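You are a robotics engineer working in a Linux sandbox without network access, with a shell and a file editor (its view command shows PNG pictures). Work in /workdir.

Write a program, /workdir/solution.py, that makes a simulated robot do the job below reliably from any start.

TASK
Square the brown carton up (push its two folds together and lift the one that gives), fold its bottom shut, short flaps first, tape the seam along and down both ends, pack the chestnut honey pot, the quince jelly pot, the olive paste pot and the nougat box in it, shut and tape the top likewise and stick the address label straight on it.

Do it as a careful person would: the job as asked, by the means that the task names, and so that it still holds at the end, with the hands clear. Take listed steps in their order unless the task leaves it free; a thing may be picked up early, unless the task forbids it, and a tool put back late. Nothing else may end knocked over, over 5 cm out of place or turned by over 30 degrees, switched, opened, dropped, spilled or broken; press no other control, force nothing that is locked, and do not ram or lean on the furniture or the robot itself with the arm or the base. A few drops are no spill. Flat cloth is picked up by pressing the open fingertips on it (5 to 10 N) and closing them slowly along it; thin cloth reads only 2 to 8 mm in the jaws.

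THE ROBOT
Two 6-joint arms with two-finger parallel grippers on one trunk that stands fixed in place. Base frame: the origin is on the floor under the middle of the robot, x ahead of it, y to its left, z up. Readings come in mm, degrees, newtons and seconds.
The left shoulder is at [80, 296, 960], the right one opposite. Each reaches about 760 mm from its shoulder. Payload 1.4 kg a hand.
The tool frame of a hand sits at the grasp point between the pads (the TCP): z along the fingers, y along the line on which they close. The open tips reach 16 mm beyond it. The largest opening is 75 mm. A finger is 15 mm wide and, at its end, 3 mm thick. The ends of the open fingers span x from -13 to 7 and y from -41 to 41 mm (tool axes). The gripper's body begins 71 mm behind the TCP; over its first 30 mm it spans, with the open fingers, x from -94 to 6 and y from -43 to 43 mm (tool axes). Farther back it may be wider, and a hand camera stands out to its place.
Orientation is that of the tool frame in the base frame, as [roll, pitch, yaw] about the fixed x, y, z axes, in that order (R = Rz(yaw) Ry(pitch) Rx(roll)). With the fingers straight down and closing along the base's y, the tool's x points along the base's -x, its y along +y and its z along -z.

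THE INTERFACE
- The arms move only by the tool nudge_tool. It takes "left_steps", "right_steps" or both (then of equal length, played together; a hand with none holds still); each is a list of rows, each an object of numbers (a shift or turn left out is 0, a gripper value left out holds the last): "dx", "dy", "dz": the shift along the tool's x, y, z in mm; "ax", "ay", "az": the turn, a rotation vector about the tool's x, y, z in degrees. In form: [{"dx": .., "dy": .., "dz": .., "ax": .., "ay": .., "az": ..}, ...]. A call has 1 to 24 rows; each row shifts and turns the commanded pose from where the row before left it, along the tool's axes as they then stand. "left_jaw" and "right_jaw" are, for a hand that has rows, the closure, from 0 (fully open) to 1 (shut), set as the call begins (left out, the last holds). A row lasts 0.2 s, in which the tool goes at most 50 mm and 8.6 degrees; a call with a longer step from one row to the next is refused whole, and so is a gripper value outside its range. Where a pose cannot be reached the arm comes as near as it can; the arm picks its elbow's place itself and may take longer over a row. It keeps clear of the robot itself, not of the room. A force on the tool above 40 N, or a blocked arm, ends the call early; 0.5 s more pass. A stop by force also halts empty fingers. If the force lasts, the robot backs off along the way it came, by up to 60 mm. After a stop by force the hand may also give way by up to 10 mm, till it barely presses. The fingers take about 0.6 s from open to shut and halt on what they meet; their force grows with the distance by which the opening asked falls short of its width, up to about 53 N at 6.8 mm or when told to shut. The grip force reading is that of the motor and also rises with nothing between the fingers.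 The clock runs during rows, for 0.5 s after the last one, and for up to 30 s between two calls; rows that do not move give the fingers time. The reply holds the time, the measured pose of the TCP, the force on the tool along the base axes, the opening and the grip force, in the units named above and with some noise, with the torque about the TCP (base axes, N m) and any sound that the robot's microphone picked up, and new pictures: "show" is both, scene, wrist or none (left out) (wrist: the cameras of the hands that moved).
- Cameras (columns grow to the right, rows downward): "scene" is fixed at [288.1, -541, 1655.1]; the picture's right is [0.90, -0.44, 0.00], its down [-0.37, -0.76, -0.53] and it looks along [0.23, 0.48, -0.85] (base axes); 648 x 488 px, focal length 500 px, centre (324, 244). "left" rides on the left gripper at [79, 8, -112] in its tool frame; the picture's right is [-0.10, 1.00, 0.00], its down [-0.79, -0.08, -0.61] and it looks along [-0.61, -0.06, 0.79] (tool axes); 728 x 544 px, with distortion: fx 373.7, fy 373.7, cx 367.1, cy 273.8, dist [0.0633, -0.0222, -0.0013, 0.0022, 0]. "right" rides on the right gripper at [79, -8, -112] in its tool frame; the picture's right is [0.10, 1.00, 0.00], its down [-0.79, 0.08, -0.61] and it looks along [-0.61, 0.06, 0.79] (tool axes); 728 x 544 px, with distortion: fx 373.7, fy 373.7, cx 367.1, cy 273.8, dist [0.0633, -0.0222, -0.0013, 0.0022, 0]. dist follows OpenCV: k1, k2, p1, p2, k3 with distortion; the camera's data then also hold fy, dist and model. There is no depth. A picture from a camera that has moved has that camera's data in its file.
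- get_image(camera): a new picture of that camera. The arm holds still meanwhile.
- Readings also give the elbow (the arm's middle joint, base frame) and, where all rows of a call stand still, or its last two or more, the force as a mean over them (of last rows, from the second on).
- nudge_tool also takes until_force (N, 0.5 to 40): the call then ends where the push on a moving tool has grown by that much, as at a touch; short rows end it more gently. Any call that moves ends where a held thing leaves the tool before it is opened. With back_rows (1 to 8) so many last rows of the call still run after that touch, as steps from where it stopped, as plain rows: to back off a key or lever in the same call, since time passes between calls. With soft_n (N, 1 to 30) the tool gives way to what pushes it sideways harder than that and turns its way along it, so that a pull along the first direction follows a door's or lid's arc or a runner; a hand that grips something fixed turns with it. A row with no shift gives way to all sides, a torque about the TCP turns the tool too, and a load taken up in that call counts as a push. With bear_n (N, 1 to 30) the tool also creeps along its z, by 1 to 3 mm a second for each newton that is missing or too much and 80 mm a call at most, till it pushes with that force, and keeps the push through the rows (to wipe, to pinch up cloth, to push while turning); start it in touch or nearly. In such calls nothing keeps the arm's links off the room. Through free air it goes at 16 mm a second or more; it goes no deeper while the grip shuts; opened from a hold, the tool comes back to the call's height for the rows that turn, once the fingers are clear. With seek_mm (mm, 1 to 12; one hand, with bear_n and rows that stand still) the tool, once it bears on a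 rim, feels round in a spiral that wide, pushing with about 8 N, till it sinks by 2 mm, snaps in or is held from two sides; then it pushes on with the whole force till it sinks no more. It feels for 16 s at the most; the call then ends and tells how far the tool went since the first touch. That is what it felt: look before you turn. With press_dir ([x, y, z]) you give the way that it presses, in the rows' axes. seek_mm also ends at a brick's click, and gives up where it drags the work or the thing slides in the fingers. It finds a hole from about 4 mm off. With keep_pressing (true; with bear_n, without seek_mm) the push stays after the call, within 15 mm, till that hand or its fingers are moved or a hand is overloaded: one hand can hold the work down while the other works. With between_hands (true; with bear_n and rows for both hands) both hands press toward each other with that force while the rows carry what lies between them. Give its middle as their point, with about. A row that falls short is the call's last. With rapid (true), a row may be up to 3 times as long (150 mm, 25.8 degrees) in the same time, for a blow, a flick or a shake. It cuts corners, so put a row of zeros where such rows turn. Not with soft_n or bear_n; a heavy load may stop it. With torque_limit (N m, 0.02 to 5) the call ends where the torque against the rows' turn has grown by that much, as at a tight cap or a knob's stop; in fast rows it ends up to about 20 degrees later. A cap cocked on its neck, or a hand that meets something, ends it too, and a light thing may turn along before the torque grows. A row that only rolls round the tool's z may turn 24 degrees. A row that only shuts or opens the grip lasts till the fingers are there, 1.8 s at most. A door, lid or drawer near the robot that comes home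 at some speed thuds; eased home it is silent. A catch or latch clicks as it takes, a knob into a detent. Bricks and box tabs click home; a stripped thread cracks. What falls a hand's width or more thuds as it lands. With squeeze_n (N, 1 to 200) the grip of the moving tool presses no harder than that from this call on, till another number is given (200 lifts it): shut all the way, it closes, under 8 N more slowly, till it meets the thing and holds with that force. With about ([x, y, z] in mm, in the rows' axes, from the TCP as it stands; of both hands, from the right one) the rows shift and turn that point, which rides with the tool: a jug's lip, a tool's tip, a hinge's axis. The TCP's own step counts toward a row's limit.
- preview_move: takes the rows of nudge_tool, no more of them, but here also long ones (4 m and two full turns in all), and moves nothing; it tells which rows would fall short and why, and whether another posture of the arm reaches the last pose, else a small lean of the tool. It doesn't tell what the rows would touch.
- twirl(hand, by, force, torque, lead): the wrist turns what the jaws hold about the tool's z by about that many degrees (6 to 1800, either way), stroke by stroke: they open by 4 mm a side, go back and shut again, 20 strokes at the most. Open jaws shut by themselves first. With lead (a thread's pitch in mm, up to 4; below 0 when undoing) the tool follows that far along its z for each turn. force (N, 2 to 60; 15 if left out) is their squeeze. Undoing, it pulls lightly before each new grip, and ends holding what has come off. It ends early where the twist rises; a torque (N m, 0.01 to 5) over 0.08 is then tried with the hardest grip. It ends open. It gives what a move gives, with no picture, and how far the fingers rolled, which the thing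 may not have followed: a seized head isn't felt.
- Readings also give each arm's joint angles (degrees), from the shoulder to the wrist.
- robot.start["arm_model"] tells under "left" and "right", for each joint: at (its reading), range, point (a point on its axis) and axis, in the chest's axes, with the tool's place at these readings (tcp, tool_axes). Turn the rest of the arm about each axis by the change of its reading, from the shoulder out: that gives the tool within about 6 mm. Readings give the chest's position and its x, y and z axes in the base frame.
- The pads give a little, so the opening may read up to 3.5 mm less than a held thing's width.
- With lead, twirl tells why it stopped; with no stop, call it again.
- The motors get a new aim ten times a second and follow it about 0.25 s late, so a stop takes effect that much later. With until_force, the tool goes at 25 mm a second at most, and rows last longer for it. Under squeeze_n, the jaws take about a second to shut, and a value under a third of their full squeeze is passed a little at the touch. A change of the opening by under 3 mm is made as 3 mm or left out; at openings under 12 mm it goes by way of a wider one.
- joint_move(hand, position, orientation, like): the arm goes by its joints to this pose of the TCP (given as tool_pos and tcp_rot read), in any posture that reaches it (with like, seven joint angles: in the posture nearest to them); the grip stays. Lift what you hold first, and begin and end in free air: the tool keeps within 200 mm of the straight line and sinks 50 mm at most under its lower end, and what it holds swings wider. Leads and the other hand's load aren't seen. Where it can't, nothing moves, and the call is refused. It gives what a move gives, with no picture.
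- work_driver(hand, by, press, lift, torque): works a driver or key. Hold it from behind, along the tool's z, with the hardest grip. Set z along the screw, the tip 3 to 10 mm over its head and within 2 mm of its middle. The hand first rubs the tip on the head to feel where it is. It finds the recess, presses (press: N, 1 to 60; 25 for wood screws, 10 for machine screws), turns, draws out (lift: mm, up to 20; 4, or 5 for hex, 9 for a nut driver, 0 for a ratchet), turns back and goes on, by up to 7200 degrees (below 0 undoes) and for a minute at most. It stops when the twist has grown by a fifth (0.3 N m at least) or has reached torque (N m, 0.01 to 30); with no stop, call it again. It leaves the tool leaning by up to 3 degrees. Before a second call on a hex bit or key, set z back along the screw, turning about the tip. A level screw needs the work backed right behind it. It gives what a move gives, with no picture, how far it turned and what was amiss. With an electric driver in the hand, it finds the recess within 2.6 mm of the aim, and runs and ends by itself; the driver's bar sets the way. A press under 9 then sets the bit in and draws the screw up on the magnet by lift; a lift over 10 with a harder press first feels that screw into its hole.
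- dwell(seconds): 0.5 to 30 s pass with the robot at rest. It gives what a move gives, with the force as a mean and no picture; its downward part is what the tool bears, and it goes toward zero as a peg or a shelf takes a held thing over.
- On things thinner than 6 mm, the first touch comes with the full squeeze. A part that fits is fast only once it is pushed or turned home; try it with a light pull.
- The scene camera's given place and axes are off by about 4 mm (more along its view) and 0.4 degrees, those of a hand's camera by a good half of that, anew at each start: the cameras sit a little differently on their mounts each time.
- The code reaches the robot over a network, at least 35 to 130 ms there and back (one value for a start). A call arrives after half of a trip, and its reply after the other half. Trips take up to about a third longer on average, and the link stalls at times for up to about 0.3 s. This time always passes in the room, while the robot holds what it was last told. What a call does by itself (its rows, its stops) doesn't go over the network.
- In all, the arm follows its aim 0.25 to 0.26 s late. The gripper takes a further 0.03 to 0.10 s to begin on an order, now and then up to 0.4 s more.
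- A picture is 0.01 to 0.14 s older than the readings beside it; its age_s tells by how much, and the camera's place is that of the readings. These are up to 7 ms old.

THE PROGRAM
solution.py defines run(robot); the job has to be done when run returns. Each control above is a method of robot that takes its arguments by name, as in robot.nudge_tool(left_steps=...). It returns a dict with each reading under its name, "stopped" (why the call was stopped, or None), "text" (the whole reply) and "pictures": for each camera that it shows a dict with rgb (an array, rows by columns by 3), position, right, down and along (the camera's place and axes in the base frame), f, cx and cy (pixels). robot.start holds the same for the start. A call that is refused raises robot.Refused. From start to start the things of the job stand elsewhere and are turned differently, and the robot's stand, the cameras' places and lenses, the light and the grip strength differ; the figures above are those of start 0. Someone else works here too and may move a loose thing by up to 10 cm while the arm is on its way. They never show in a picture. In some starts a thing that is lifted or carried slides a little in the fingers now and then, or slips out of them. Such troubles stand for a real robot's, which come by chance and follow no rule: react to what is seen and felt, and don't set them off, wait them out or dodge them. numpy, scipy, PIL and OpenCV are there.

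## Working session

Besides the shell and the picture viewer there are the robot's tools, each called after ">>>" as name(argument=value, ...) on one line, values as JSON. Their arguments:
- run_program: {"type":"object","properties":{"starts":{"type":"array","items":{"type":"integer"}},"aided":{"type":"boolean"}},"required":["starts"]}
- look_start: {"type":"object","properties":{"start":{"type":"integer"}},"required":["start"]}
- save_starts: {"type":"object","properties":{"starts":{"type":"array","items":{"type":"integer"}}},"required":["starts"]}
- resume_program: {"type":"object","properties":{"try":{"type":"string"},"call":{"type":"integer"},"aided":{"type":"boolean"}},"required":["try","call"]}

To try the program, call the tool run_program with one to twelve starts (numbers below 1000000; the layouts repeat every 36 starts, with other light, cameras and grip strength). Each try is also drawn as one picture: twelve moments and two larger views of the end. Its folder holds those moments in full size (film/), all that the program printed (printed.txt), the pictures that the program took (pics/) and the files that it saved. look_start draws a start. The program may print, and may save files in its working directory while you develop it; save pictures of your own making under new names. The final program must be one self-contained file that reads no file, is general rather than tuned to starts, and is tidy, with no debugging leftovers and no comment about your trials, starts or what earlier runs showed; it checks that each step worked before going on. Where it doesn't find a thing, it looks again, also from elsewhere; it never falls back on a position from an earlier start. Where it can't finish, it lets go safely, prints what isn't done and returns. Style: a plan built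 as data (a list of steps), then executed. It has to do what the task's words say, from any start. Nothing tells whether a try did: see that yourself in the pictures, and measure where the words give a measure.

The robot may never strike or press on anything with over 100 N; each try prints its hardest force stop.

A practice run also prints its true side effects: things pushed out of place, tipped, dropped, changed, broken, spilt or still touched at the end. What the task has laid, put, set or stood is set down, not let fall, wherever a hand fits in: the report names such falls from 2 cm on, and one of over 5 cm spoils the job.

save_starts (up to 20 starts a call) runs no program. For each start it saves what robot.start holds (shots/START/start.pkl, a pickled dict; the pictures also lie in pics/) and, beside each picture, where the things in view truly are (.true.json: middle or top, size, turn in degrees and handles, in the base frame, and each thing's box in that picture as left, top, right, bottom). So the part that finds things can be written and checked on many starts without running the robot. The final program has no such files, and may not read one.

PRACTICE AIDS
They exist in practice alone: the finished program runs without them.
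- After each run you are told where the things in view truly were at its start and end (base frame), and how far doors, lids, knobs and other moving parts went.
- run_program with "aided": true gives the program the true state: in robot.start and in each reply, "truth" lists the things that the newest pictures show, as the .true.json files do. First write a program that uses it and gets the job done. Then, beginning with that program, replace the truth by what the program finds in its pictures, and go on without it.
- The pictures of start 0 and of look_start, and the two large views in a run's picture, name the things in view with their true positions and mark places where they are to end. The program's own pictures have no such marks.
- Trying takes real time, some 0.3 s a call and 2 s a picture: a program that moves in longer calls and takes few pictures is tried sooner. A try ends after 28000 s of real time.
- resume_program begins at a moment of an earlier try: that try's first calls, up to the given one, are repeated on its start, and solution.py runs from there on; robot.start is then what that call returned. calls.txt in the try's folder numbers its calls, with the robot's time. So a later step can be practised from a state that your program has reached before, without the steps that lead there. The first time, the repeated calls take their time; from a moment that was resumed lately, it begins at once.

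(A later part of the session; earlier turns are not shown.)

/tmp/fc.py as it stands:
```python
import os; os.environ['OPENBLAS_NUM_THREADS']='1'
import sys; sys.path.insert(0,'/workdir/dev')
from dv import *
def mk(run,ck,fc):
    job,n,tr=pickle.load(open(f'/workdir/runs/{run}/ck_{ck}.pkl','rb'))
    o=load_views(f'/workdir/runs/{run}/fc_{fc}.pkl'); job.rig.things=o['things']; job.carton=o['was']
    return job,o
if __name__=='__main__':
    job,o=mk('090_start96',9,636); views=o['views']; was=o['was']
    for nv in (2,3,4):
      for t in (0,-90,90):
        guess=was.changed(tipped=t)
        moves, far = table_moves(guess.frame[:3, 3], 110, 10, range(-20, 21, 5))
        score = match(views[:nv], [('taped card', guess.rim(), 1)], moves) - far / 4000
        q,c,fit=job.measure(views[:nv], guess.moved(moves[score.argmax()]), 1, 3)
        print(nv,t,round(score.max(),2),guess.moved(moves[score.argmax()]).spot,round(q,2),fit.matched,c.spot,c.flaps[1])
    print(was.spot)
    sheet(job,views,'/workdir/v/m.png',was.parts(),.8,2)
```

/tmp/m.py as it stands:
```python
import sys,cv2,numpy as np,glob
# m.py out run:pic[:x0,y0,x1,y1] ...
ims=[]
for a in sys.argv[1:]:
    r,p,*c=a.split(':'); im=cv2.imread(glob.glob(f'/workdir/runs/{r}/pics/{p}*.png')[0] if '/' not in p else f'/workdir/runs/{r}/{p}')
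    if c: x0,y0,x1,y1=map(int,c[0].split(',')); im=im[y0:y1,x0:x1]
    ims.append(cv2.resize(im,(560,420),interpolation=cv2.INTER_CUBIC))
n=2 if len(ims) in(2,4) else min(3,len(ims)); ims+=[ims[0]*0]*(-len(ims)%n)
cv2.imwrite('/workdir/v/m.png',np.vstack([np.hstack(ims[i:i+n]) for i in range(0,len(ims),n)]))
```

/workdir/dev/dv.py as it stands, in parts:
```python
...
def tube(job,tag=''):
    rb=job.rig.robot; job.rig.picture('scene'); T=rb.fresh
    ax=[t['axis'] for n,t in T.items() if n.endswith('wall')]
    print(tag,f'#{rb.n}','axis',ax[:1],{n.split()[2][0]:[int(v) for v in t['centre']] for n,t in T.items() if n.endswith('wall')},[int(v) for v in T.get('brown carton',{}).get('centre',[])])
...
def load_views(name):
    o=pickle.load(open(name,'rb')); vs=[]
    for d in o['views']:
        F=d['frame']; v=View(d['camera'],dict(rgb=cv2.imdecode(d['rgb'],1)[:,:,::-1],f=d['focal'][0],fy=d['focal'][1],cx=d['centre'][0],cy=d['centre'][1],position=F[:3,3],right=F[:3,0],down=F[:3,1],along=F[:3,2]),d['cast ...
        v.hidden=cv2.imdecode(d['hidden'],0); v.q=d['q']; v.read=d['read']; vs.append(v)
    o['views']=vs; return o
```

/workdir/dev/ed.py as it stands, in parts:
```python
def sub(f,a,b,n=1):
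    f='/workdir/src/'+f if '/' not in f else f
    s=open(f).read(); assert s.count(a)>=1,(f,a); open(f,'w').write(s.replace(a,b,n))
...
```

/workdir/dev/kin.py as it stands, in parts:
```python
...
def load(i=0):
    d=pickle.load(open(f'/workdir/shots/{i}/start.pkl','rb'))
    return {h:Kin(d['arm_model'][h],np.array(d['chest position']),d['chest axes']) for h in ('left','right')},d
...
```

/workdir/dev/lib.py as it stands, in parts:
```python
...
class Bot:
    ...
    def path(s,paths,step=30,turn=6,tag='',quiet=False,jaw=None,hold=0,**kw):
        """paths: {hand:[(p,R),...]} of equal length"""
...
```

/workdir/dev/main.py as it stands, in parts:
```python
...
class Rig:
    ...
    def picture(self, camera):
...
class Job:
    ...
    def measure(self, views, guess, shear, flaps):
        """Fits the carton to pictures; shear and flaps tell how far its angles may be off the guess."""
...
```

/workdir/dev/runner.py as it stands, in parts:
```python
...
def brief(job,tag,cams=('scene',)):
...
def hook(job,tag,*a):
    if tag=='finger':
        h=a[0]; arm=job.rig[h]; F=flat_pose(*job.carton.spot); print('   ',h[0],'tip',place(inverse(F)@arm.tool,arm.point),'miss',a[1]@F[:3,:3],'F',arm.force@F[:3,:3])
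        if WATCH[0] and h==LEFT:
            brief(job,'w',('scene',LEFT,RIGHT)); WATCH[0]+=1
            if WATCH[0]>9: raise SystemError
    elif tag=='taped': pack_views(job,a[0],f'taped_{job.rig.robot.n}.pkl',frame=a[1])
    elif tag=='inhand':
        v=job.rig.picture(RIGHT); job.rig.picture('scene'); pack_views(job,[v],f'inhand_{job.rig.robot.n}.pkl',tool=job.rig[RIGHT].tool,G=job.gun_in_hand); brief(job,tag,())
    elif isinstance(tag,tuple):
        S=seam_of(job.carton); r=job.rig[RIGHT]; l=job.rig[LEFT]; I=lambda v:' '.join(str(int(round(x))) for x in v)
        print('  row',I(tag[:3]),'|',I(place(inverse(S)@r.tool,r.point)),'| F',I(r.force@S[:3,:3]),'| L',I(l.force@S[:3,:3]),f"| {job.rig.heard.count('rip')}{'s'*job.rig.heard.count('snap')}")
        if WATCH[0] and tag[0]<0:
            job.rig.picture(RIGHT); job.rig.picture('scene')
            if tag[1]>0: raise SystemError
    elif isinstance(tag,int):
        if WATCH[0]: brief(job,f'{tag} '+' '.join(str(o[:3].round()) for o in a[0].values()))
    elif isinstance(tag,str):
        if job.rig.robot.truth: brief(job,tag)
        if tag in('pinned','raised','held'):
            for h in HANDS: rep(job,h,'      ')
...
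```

```bash
cd /workdir; r=106_start221; s=106_start227; python /tmp/m.py $r:478 $r:480 $r:484 $r:490 $s:445 $s:470
```

```text
(no output)
```

View /workdir/v/m.png

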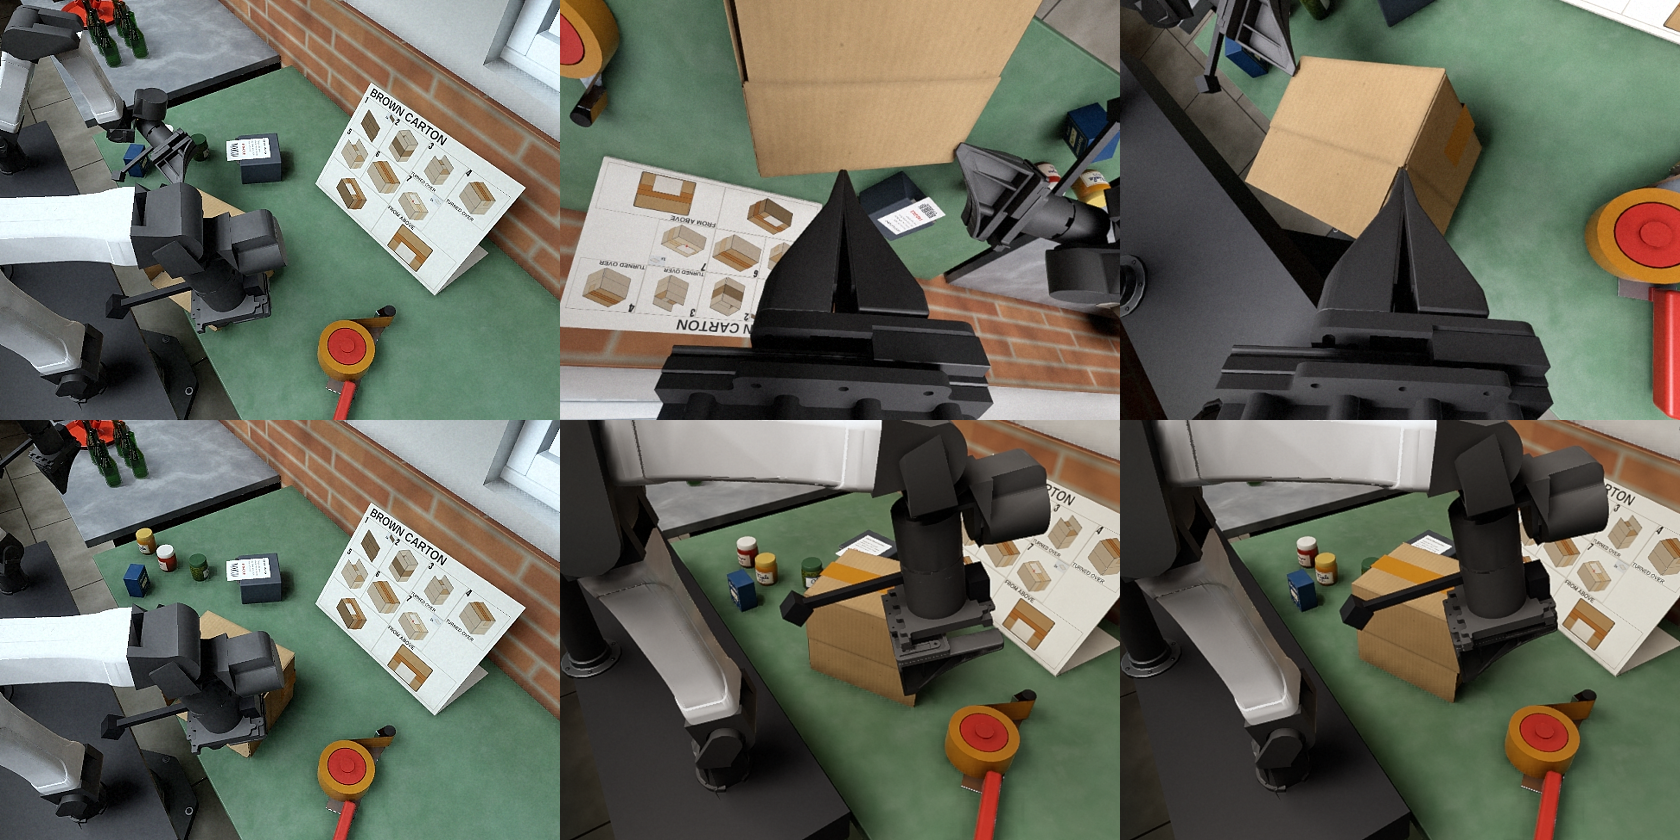

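```bash
cd /workdir; grep "== 9 call" runs/106_start22[17]/log.txt; python - <<'F'
import sys; sys.path.insert(0,'dev')
from ed import *
sub('../dev/runner.py',"""if WATCH[0]: brief(job,f'{tag} '+' '.join(str(o[:3].round()) for o in a[0].values()))""","""if WATCH[0]:
            tube(job,f'{tag} '+' '.join(str(o[:3].round()) for o in a[0].values())+' F'+' '.join(str(job.rig[h].force.round()) for h in HANDS))
            if tag in (4,8): job.rig.picture(LEFT); job.rig.picture(RIGHT)""")
F
cat dev/ed.py; dev/auto.sh "('106_start227',9,11),('106_start221',9,11)"; echo "WATCH[0]=1" >> solution.py; sed -n 1,75p src/d_carton.py
```

```text
runs/106_start221/log.txt:== 9 call 422 t775.8
runs/106_start227/log.txt:== 9 call 408 t742.1
def sub(f,a,b,n=1):
    f='/workdir/src/'+f if '/' not in f else f
    s=open(f).read(); assert s.count(a)>=1,(f,a); open(f,'w').write(s.replace(a,b,n))
def cut(f,a,b,new):
    """replace from the start of a up to the start of b (None: end)"""
    f='/workdir/src/'+f if '/' not in f else f
    s=open(f).read(); i=s.index(a); j=len(s) if b is None else s.index(b,i+1); open(f,'w').write(s[:i]+new+s[j:])


# ---------------------------------------------------------------- the carton

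LENGTH, WIDTH, CARD, FLAP = 220.0, 160.0, 3.5, 81.0
HINGE = (50.5, 47.0, 50.5, 47.0)
FRONT, LEFT_END, BACK, RIGHT_END = range(4)
BOTTOM, TOP = 0, 1
FLAT, KEPT = 2.0, 0.55


class Carton:
    """Own axes: x to its left end, y from front wall to back wall, z to its top, from the tube's middle.

    spot: x, y and yaw on the table. Lying on its front wall, its top points the way of the yaw, and from
    there it is tipped about its long axis: by 90 it stands on its head, by -90 upright. opened is the
    angle between front wall and left end. flaps[BOTTOM or TOP][wall] is 90 when shut.
    """

    def __init__(self, spot, opened=FLAT, tipped=0.0, flaps=np.zeros((2, 4)), lift=0.0):
        self.spot, self.opened, self.tipped, self.lift = np.array(spot, float), opened, tipped, lift
        self.flaps = np.array(flaps, float)
        end = HINGE[FRONT] + (FLAP if sin(tipped) > 0 else CARD / 2)
        height = abs(cos(tipped)) * (CARD + sin(opened) * WIDTH / 2) + abs(sin(tipped)) * end
        self.frame = (flat_pose(*spot, TABLE + height + lift) @ pose(rotation=spin(1, tipped) @ axes(X, Y))
                      @ pose(-cos(opened) * WIDTH / 2 * X))
        self.ahead, self.left = spin(2, spot[2]).T[:2]
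        self.upper_end = TOP if tipped < 0 else BOTTOM

    def changed(self, **changes):
        return Carton(**{key: getattr(self, key) for key in ('spot', 'opened', 'tipped', 'flaps', 'lift')} | changes)

    def moved(self, move):
        return self.changed(spot=np.r_[place(move, np.r_[self.spot[:2], 0])[:2], self.spot[2] + yaw_of(move[:3, 0])])

    def placed(self, middle, wall, direction):
        """The carton with its middle at a place, and a wall facing a direction."""
        here = self.frame[:3, 3] * (1, 1, 0)
        return self.moved(flat_pose(*middle, yaw_of(direction) - yaw_of(self.outward(wall)), 0) @ pose(-here))

    def opened_to(self, angle, keep):
        """The carton at another angle, with one wall left where it is."""
        was, spot = self.boxes()[keep].frame, self.spot.copy()
        spot[2] += wrap(yaw_of(was[:3, 0]) - yaw_of(self.changed(opened=angle).boxes()[keep].frame[:3, 0]))
        spot[:2] += (was - self.changed(opened=angle, spot=spot).boxes()[keep].frame)[:2, 3]
        return self.changed(opened=angle, spot=spot)

    def folded(self, end, angles):
        """The carton with the flaps of some walls at other angles."""
        flaps = self.flaps.copy()
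        flaps[end, list(angles)] = list(angles.values())
        return self.changed(flaps=flaps)

    def let_go_at(self, state):
        """How the carton comes to rest if it is taken to a state and let go there."""
        return state.changed(flaps=self.flaps + KEPT * (state.flaps - self.flaps), lift=0, tipped=90 * round(state.tipped / 90))

    def on_flap(self, end, wall, out, along=0.0):
        """A point on a flap's outer face, so far out from its hinge and along it from the middle; and the normal."""
        frame, outer = self.flap(end, wall).frame, -1 if end == TOP else 1
        return place(frame, [along, outer * CARD / 2, out - FLAP / 2]), outer * frame[:3, 1]

    def outward(self, wall):
        folds = self.folds()
        return self.frame[:3, :3] @ unit(np.cross(folds[(wall + 1) % 4] - folds[wall], Z))

    def wall_toward(self, direction, walls=(LEFT_END, RIGHT_END)):
        return max(walls, key=lambda wall: self.outward(wall) @ direction)

    def folds(self):
        side = vec(-cos(self.opened), sin(self.opened), 0) * WIDTH
        front = np.array([-X, X]) * LENGTH / 2
        return np.vstack([front, front[::-1] + side]) - side / 2

    def boxes(self):Traceback (most recent call last):
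  File "<stdin>", line 3, in <module>
  File "/workdir/dev/ed.py", line 3, in sub
    s=open(f).read(); assert s.count(a)>=1,(f,a); open(f,'w').write(s.replace(a,b,n))
      ~~~~^^^
FileNotFoundError: [Errno 2] No such file or directory: '../dev/runner.py'
```

>>> resume_program(try="106_start227", call=408, aided=true)

```text
start 227: the program ran to its end; ended at 880 s after 114 calls; force stops 1, the hardest at 47 N; side effects: none; picture: runs/107_start227/film.png
truly, at the start (base frame, mm): brown carton middle [326.0, -43.0, 722.0], turned -71.0 degrees; chestnut honey pot middle [355.0, 233.0, 753.0], turned -57.0 degrees; brown carton inside top [283.0, -57.0, 803.0], turned -71.0 degrees; quince jelly pot middle [348.0, 328.0, 753.0], turned -77.0 degrees; olive paste pot middle [438.0, 159.0, 753.0], turned -2.0 degrees; nougat box middle [271.0, 182.0, 755.0], turned 91.0 degrees; address label middle [562.0, 127.0, 795.0], turned -75.0 degrees; brown carton left bottom flap middle [233.0, -43.0, 728.0], turned to 0.0 degrees (shut 90.0, open 0.0); brown carton front bottom flap middle [239.0, -73.0, 722.0], turned to 0.0 degrees (shut 90.0, open 0.0); brown carton left wall middle [316.0, -14.0, 728.0], turned to 2.0 degrees (shut 90.0, open 0.0); brown carton back bottom flap middle [291.0, -224.0, 731.0], turned to 0.0 degrees (shut 90.0, open 0.0); brown carton left top flap middle [398.0, 14.0, 728.0], turned to 0.0 degrees (shut 90.0, open 0.0); brown carton back wall middle [378.0, -194.0, 731.0], turned to 178.0 degrees (shut 90.0, open 0.0); brown carton front top flap middle [412.0, -13.0, 722.0], turned to 0.0 degrees (shut 90.0, open 0.0); brown carton right bottom flap middle [305.0, -251.0, 725.0], turned to -0.0 degrees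 (shut 90.0, open 0.0); brown carton right wall middle [388.0, -223.0, 725.0], turned to 2.0 degrees (shut 90.0, open 0.0)
truly, at the end (base frame, mm): brown carton middle [315.0, -97.0, 772.0], turned 121.0 degrees; chestnut honey pot middle [355.0, 233.0, 753.0], turned -57.0 degrees; quince jelly pot middle [348.0, 328.0, 753.0], turned -77.0 degrees; olive paste pot middle [438.0, 159.0, 753.0], turned -2.0 degrees; nougat box middle [271.0, 182.0, 755.0], turned 91.0 degrees; address label middle [562.0, 127.0, 795.0], turned -75.0 degrees; brown carton right wall middle [327.0, 41.0, 772.0], turned to 90.0 degrees (shut 90.0, open 0.0); brown carton right top flap middle [327.0, 40.0, 860.0], turned to 0.8 degrees (shut 90.0, open 0.0); brown carton right bottom flap middle [348.0, 6.0, 726.0], turned to 89.8 degrees (shut 90.0, open 0.0); brown carton front top flap middle [316.0, -97.0, 864.0], turned to 0.6 degrees (shut 90.0, open 0.0); brown carton back wall middle [455.0, -12.0, 772.0], turned to 90.0 degrees (shut 90.0, open 0.0); brown carton back top flap middle [455.0, -12.0, 864.0], turned to -0.4 degrees (shut 90.0, open 0.0); brown carton back bottom flap middle [420.0, -33.0, 722.0], turned to 90.1 degrees (shut 90.0, open 0.0); brown carton front bottom flap middle [350.0, -76.0, 722.0], turned to 90.1 degrees (shut 90.0, open 0.0); brown carton left top flap middle [439.0, -143.0, 859.0], turned to 11.6 degrees (shut 90.0, open 0.0); brown carton left bottom flap middle [422.0, -115.0, 726.0], turned to 89.8 degrees (shut 90.0, open 0.0)
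truly, parts that move: brown carton left bottom flap turns from 90 (shut) to 0 (open) degrees: 0 at the start, -0.3 to 98.9 on the way, 89.8 at the end; brown carton front bottom flap turns from 90 (shut) to 0 (open) degrees: 0 at the start, -3.4 to 90.3 on the way, 90.1 at the end; brown carton left wall turns from 90 (shut) to 0 (open) degrees: 2 at the start, 2 to 131.7 on the way, 90 at the end; brown carton back bottom flap turns from 90 (shut) to 0 (open) degrees: 0 at the start, -54.9 to 90.3 on the way, 90.1 at the end; brown carton left top flap turns from 90 (shut) to 0 (open) degrees: 0 at the start, 0 to 15.6 on the way, 11.6 at the end; brown carton back wall turns from 90 (shut) to 0 (open) degrees: 178 at the start, 48.3 to 178 on the way, 90 at the end; brown carton front top flap turns from 90 (shut) to 0 (open) degrees: 0 at the start, -1.8 to 2.2 on the way, 0.6 at the end; brown carton right bottom flap turns from 90 (shut) to 0 (open) degrees: -0 at the start, -8.7 to 99 on the way, 89.8 at the end
('106_start227', 9, 11) 742.1 742.2
done 161s cpu7
```

```bash
cd /workdir; cut -c1-150 runs/107_start227/log.txt | sed 's/ [bflr]B90//g' | head -38; ls runs/107_start227/pics | grep png | head -14 | tr '\n' ' '
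```

```text
>> 10 turn it upright 0s
right [17.4 20.1 38.4] [ 421.6 -280.   853.1] [ 63.   73.3 -25.6] [  5.5  40.1 -91.5]
left [30.8 15.5  6.2] [297.2 -56.  857. ] [ 73.4 -41.6 -53.6] [ -4.4 -89.1 -45.2]
   [0 [-3.  1. -3.] [-1. -1. -4.]] #412 C[494,-90,851] y121 t90 lw90 bT0 fT1 lT12
   [1 [-1. -2.  0.] [ 1. -2. -2.]] #414 C[494,-90,851] y121 t90 lw90 bT0 fT1 lT12
   [1 [ 0. -0.  0.] [ 0. -2. -2.]] #416 C[494,-90,851] y121 t90 lw90 bT0 fT1 lT12
   [1 [ 2. -0.  1.] [ 5. -7. -1.]] #418 C[493,-88,851] y121 t90 lw90 bT0 fT1 lT12
   [2 [ 2. -1.  1.] [ 6. -8.  2.]] #420 C[492,-87,851] y121 t90 lw90 bT0 fT1 lT12
   [3 [-5.  3. -8.] [ 5. -9. -1.]] #422 C[492,-87,852] y120 t90 lw90 bT0 lT12
   [4 [-15.  31. -31.] [ 25. -27.  -8.]] #424 C[490,-85,851] y119 t90 lw90 bT0 lT12
   [5 [-24.  26. -23.] [ 30. -33.  -7.]] #426 C[490,-85,851] y119 t90 lw90 bT0 lT12
   [6 [-24.  25. -10.] [ 32. -40.  -8.]] #428 C[490,-85,851] y119 t90 lw90 bT0 lT12
   [7 [-24.  23.   3.] [ 33. -43. -10.]] #430 C[490,-85,851] y119 t90 lw90 bT0 lT12
   [8 [-19.  22.   8.] [ 32. -46.  -9.]] #432 C[490,-85,851] y119 t90 lw90 bT0 fT1 lT12
  STOP#433 stopped in row 13 (right hand): the force on the tool passed its limit at 47 N (the readings are from after th
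RETRY stopped in row 13 (right hand): the force on the tool passed its limit at 47 N (the readings are from after the stop); the commanded pose is now
   found (0.87, 90) (0.56, 0) (0.56, 0) (0.56, 0) (0.89, 90) (0.87, 90) (0.87, 90)
   #447 v3 fit [ 415.4 -115.  -153.7] o91 B[90 90 90 90] T[-1 11 -1  1] q0.89/131
right [16.9 13.8 40. ] [ 406.2 -259.7  853.9] [ 65.7  68.5 -31.4] [  1.9  39.3 -91.9]
left [26.7 15.6  5.3] [297.6 -28.5 855.3] [ 79.3 -44.8 -41.2] [  9.6 -82.7 -55.3]
   [0 [-2.  1. -2.] [-2. -0. -4.]] #453 C[493,-76,851] y117 t90 lw90 bT-0 rT1
   [1 [-1. -2.  2.] [ 2. -0.  1.]] #455 C[493,-76,851] y117 t90 lw90 bT-0 rT1
   [1 [ 0. -1.  3.] [ 1. -2.  1.]] #457 C[493,-75,852] y117 t90 lw90 bT-0 rT1
   [1 [1. 2. 0.] [ 3. -7. -0.]] #459 C[494,-72,853] y117 t90 lw90 bT-0 rT1
   [2 [ 2. -0.  0.] [ 6. -8.  0.]] #461 C[494,-73,854] y116 t86 lw90 bT-0 lT12 rT1
   [3 [-1. -1. -3.] [ 2. -8. -2.]] #463 C[486,-78,841] y117 t65 lw90 bT-0 rT1
   [4 [1. 0. 0.] [ 2. -8. -1.]] #465 C[395,-133,774] y119 t8 lw90 bT-0 lT12 rT1
   [5 [-2. -2.  2.] [ 3. -8.  1.]] #467 C[401,-131,781] y119 t6 lw90 bT-0 lT12 rT1
   [6 [ 1. -0. -0.] [ 4. -8.  0.]] #469 C[414,-125,783] y121 t7 lw90 bT-0 lT12 rT1
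   [7 [-1. -2.  1.] [ 3. -8. -2.]] #471 C[431,-119,783] y121 t8 lw90 bT-0 lT12 rT1
   [8 [ 2. -2.  1.] [ 5. -8. -1.]] #473 C[444,-110,782] y122 t8 lw90 bT-0 lT12 rT1
   [9 [-1.  2. -6.] [ 1. -6.  0.]] #475 C[428,-116,722] y122 t0 lw90 bT-0 lT12 rT1
   [-2 [-2.  2. -1.] [1. 5. 2.]] #477 C[429,-119,722] y121 t0 lw90 bT-0 lT12 rT1
   [-1 [-4.  1. -1.] [10.  4.  0.]] #479 C[429,-119,722] y121 t0 lw90 bT-0 lT12 rT1
   found (0.96, 0) (0.16, 90)
   #483 v2 fit [ 424.9 -121.6 -149.3] o90 B[90 90 90 90] T[-1 12  0  1] q0.96/86
right [13.5 18.4 35.5] [ 455.  -251.   814.1] [ 33.6  85.2 -40. ] [-23.   52.  -82.2]
left [15.4 11.3 30.7] [330.  -31.2 819.1] [ 60.2 -24.6 -76. ] [-18.9 -72.7 -66.1]
458_scene.png 462_scene.png 464_scene.png 466_scene.png 468_scene.png 470_scene.png 472_scene.png 474_scene.png 476_scene.png 478_scene.png 480_scene.png 482_scene.png 493_scene.png 495_left.png 
```

```bash
cd /workdir; cat > /tmp/t15.py <<'F'
exec(open('/tmp/fc.py').read().split("if __name__")[0])
a=load_views('/workdir/runs/106_start221/fc_448.pkl'); b=load_views('/workdir/runs/106_start221/fc_456.pkl')
job,n,tr=pickle.load(open('/workdir/runs/106_start221/ck_9.pkl','rb'))
for v in a['views']:
    print(v.camera,[round(job.measure([v],c,1,3)[0],2) for c in (a['was'],b['got'])])
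F
python /tmp/t15.py; cat src/h_goods.py src/j_label.py
```

```text
scene [0.0, 0.0]
right [0.47, 0.0]
right [0.0, 0.0]
right [0.0, 0.0]
right [0.0, 0.4]

    # ---- the goods

    def spot(self, name, views, about, reach):
        return spot_good(name, views, about, reach, self.screens(name, 'leaflet', 'unknown'))

    def find_good(self, name, views=()):
        """Looks for a good where it stood, then farther around and from more places. Tells how far it has gone."""
        rig, (was,) = self.rig, self.rig.things[name]
        views, middle = [rig.picture('scene'), *views], was.frame[:3, 3]
        found = self.spot(name, views, middle, 12) if len(views) > 1 else None
        if found is None:
            self.views = [view for sight in (-Z, vec(.8, -.2, -1)) if (view := rig.look(LEFT, middle, sight, 380))]
            self.views.append(rig.picture('scene'))
            found = self.search(name, lambda seen: self.spot(name, seen, middle, 50 * len(seen)))
        rig.things[name] = [found]
        return norm(found.corners()[:, None] - was.corners()).min(1).max()

    def work_area(self):
        return [block((-130, 135), (-100, 140), (0, 0), pose(np.r_[middle, 0], axes(Z, SEAM))).corners()
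                for middle in (self.bench, self.packing)]

    def set_aside(self, name, outlines=()):
        """Stands a good where the left hand gets at it with ease, clear of these outlines and of the work."""
        rig, count = self.rig, 4000
        spots = rig.random.uniform((max(self.front + 50, 250), 50, 0), (600, self.side - 45, 0), (count, 1, 3))
        room = np.min([apart(spots, outline) for outline in [*outlines, *self.work_area()]], 0)
        others = np.min([apart(spots, corners) for corners in self.screens(name, 'carton', 'gun')], 0)
        away, yaws = (spots[:, 0] - shoulder_axis(LEFT))[:, :2], rig.random.uniform(-180, 180, count)
        cost = (np.maximum(110 - room, 0) ** 2 / 40 + np.maximum(75 - others, 0) ** 2 / 15
                + 0.1 * np.abs(norm(away) - 370) + 0.2 * np.abs(wrap(yaws, 180)) * (name == NOUGAT))
        targets = pose(spots[:, 0], spin(2, yaw_of(away.T) + yaws)) @ good_at(name, 0, 0).frame
        self.carry(name, targets, cost, [95 * Z, 30 * Z, 5 * Z, -1 * Z])
        print('aside', name, rig.things[name][0].frame[:2, 3])

    def make_room(self, outlines=()):
        """Sets aside the goods that stand in these outlines or where the carton is to be worked on."""
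        for _ in range(8):
            names = [name for name in self.loose for outline in [*outlines, *self.work_area()]
                     if apart(self.rig.things[name][0].corners(), outline) < 18]
            if not names:
                return
            first_possible(lambda name: self.set_aside(name, outlines), list(dict.fromkeys(names + self.loose)))

    def carrying(self, name, targets, cost, descent):
        """The left hand's way from over a good to the best of the targets; also its grip, its width and that target."""
        rig, count, (body,) = self.rig, len(targets), self.rig.things[name]
        sideways = unit(np.cross(body.frame[:3, 3] - shoulder_axis(LEFT), Z))

        def gripped(axis):
            tilt, stretch = rig.random.uniform(-45, 45, count), rig.random.choice([0, 0, 10, 20], count)
            grips = pose((body.half[2] - 14) * Z, spin(2, 90 - 90 * axis) @ DOWN @ spin(1, tilt))
            turns = rig.random.choice([0, 180], count) if name == NOUGAT else rig.random.uniform(0, 360, count)
            starts = body.frame @ pose(rotation=spin(2, turns)) @ grips
            above = pose(starts[:, :3, 3] + 70 * Z, turn(np.outer(stretch, sideways)) @ starts[:, :3, :3])
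            lean = np.minimum(-28 - tilt, 0)
            ends = [shifted(targets @ grips, by) @ pose(rotation=spin(1, lean * ramp(by[2], 70, 190))) for by in descent]
            ways = np.stack([above, starts] + ends, 1)
            k = rig.choose(LEFT, ways, cost + 0.1 * np.abs(tilt) + 0.5 * stretch, [name], 2 * body.half[axis] + 6)
            print(name, rig.chosen, tilt[k].round(), stretch[k], axis)
            return ways[k], grips[k], 2 * body.half[axis], targets[k]
        return first_possible(gripped, (1, 0))

    def reach_for(self, name, *where):
        """Brings the left hand over a good, and fits its way of carrying to where the good is seen from there."""
        rig = self.rig
        for _ in range(6):
            (body,), (way, *rest) = rig.things[name], self.carrying(name, *where)
            rig.travel(LEFT, way[0], jaws={LEFT: 75}, margin=15, hold=2)
            gone = self.find_good(name, [rig.picture(LEFT)])
            print('gone', round(gone))
            if gone < 12:
                change = change_between(body.frame, rig.things[name][0].frame)
                twist = wrap(change[5], 180) * (name == NOUGAT) * Z
                way[:2] = shifted(turned(way[:2], twist, body.frame[:3, 3]), change[:3])
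                return way, *rest
        raise Trouble(f'the {name} does not stay where it is seen')

    def carry(self, name, targets, cost, descent):
        """Takes a good and stands it at one of the targets, coming down through the given offsets."""
        rig, (way, grip, width, target) = self.rig, self.reach_for(name, targets, cost, descent)
        (body,) = rig.things[name]
        if abs(self.grasp(LEFT, way[0], way[1], width + 20, 10 if name == NOUGAT else 25) - width + 2) > 4:
            raise Trouble(f'the {name} is not in the fingers')
        rig[LEFT].carry(name, type(body)(inverse(grip), 2 * body.half).balls(16))
        rig.move({LEFT: way[0]}, step=12)
        rig.travel(LEFT, way[2], step=28, twist=7, margin=18)
        rig.guide(LEFT, 0 * Z)
        for frame in way[2:]:
            off = rig.glide({LEFT: frame}, step=12)
        print('off', off[LEFT], rig[LEFT].force)
        rig[LEFT].carry()
        rig.things[name] = [type(body)(target, 2 * body.half)]
        rig.grip(LEFT, width + 9, hold=4)
        rig.glide({LEFT: way[-3:1:-1]}, step=16)

    def pack(self, name):
        random, carton, count = self.rig.random, self.carton, 4000
        if self.troubled and not self.inside(name):
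            self.find_good(name)
        along = carton.outward(self.sides()[0])
        across, (u, v) = np.cross(along, Z), SLOTS[name]
        spot, slide = carton.frame[:3, 3] + u * along + v * across, along * 16 * (name != NOUGAT)
        yaws = yaw_of(-along) + random.uniform(-1, 1, count) * (6 if name == NOUGAT else 16)
        targets = good_at(name, *spot[:2], 0, TABLE + 6).frame @ pose(rotation=spin(2, yaws))
        descent = [(25 - u) * along - v * across + 195 * Z, slide + 100 * Z, slide + 50 * Z, slide + 6 * Z, 0 * Z]
        try:
            if not self.inside(name):
                self.carry(name, targets, 0, descent)
        except NoRoom:
            first_possible(self.set_aside, self.loose)
            self.carry(name, targets, 0, descent)
        self.loose.remove(name)

    def inside(self, name):
        return (np.abs(inverse(self.carton.frame) @ self.rig.things[name][0].frame)[:2, 3] < (LENGTH / 2, WIDTH / 2)).all()

    def check_goods(self):
        """Looks into the carton for the top of each good; packs what is found elsewhere."""
        rig, views = self.rig, []
        for hand in HANDS:
            views += filter(None, [rig.look(hand, self.carton.frame[:3, 3], -Z, 330)])
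            rig.park(hand)
            print('inside', np.array([top_shows(name, views, rig.things[name][0].frame) for name in GOODS]) * 10)
            self.loose = [name for name in GOODS if top_shows(name, views, rig.things[name][0].frame) < 0.3]
            if not self.loose:
                return
        name = self.loose[0]
        self.find_good(name)
        self.pack(name)
        raise Trouble(f'the {name} does not show in the carton')

    # ---- the label

    def keep_label(self, frame):
        self.label = frame
        self.rig.things.update(feeder=[box.moved(frame) for box in FEEDER], label=[LABEL.moved(frame)])

    def label_way(self, carton, need=4.0, count=6000):
        """How the left hand draws the label off and lays it on the carton: its way, its grip and the label's place."""
        rig, random = self.rig, self.rig.random
        dip, swing, flip = random.uniform(0, 18, count), random.uniform(-50, 50, count), random.choice([-1, 1], count)
        grips = by_tip(15 * X, spin(1, dip) @ spin(2, swing) @ axes(np.tile(X, (count, 1)), y=np.outer(flip, Z)))
        goals = seam_of(carton) @ pose(171 * X + np.outer(random.choice([-33, 33], count), Y), spin(2, 180))
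        laying = [pose((x, 0, height), spin(1, 36)) @ pose(-15 * X)
                  for x, height in ((50, 105), (50, 75), (36, 60), (27, 45), (22, 30), (20, 17))]
        drawing = [pose((x, 0, height)) for x, height in ((-40, 0), (0, 0), (-25, 8), (-45, 70))]
        ways = np.stack([self.label @ move @ grips for move in drawing] + [goals @ move @ grips for move in laying], 1)
        k = rig.choose(LEFT, ways, dip + 0.3 * np.abs(swing), ['feeder', 'label', 'carton'], 14,
                       carton.boxes() + rig.things['feeder'], need=need)
        print('label', rig.chosen, dip[k].round(), swing[k].round())
        return ways[k], grips[k], goals[k]

    def clear_feeder(self):
        """Looks at the label, and slides the carton away from it if the hand has no room between them."""
        rig = self.rig
        rig.park(RIGHT)
        self.views = [view for sight in (vec(.5, 0, -1), vec(1, -.3, -.6))
                      if (view := rig.look(LEFT, place(self.label, 40 * X), self.label[:3, :3] @ sight, 250))]
        self.keep_label(self.search('label', spot_label))
        middles = [self.stand_near(self.bench + (-10, -by), (620, 440)) for by in (60, 110)]
        states = [self.carton] + [self.carton.placed(middle, self.sides()[0], SEAM) for middle in middles]

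        def tried(state):
            self.label_way(state, 4 if state is states[-1] else 11)
            return state
        self.bring_to(first_possible(tried, states).frame[:2, 3])
        rig.park(RIGHT)

    def stick_label(self):
        """The left hand draws the label off its feeder and lays it on a top flap; the right one presses it on."""
        rig, count = self.rig, 4000
        self.clear_feeder()
        way, grip, goal = self.label_way(self.carton)
        self.grasp(LEFT, way[0], way[1], 24, 30)
        rig.move({LEFT: way[2:4]}, step=5)
        rig[LEFT].carry('label', block((40, 115), (-38, 38), (-40, 0), inverse(grip)).balls(20))
        rig.travel(LEFT, way[4], step=25, twist=6)
        rig[LEFT].carry()
        self.label, rig.things['label'] = goal, []
        rig.guide(LEFT, TIP)
        for frame in way[4:]:
            rig.glide({LEFT: frame})
        rotation, lean = self.leaning(count)
        dabs = np.stack([touching(place(goal, (x, 0, 0)), Z, rotation) for x in (62, 96, 19)], 1)
        later = rig.joints(LEFT, np.array([way[-1], shifted(way[-1], -50 * goal[:3, 0]), rig[LEFT].forward(HOME)]))
        dabs = dabs[rig.choose(RIGHT, dabs, lean, ['carton'], 0, self.carton.boxes(), other=later)]
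        rig.travel(RIGHT, shifted(dabs[0], 40 * Z), jaws={RIGHT: 0}, margin=15)
        self.press(RIGHT, [shifted(dabs[0], 20 * Z), dabs[0]], 9)
        rig.grip(LEFT, 10, hold=5)
        rig.glide({LEFT: shifted(way[-1], -50 * goal[:3, 0])}, step=4)
        rig.park(LEFT)
        for dab in dabs[1:]:
            self.lift_off(RIGHT, 20)
            self.press(RIGHT, [shifted(dab, 20 * Z), dab], 9)
        self.lift_off(RIGHT)

    def check_label(self):
        rig = self.rig
        views = [view for sight in (-Z, vec(.5, 0, -1)) if (view := rig.look(RIGHT, place(self.label, 57 * X), sight, 260))]
        HOOK(self, 'taped', views, self.label)
        guess = [*self.label[:2, 3], yaw_of(self.label[:3, 0]), self.label[2, 3]]
        fit = Fit(label_shape, guess, (10, 10, 6, 2), views, 36, gap=7)
        print('label seen', round(fit.quality, 2), fit.values - guess)
        if fit.quality < 0.6 or abs(fit.values[2] - guess[2]) > 10:
            raise Trouble('the label is not seen to lie straight on the carton')

    def clear_hands(self):
        for hand in HANDS:
            self.rig.park(hand)
```

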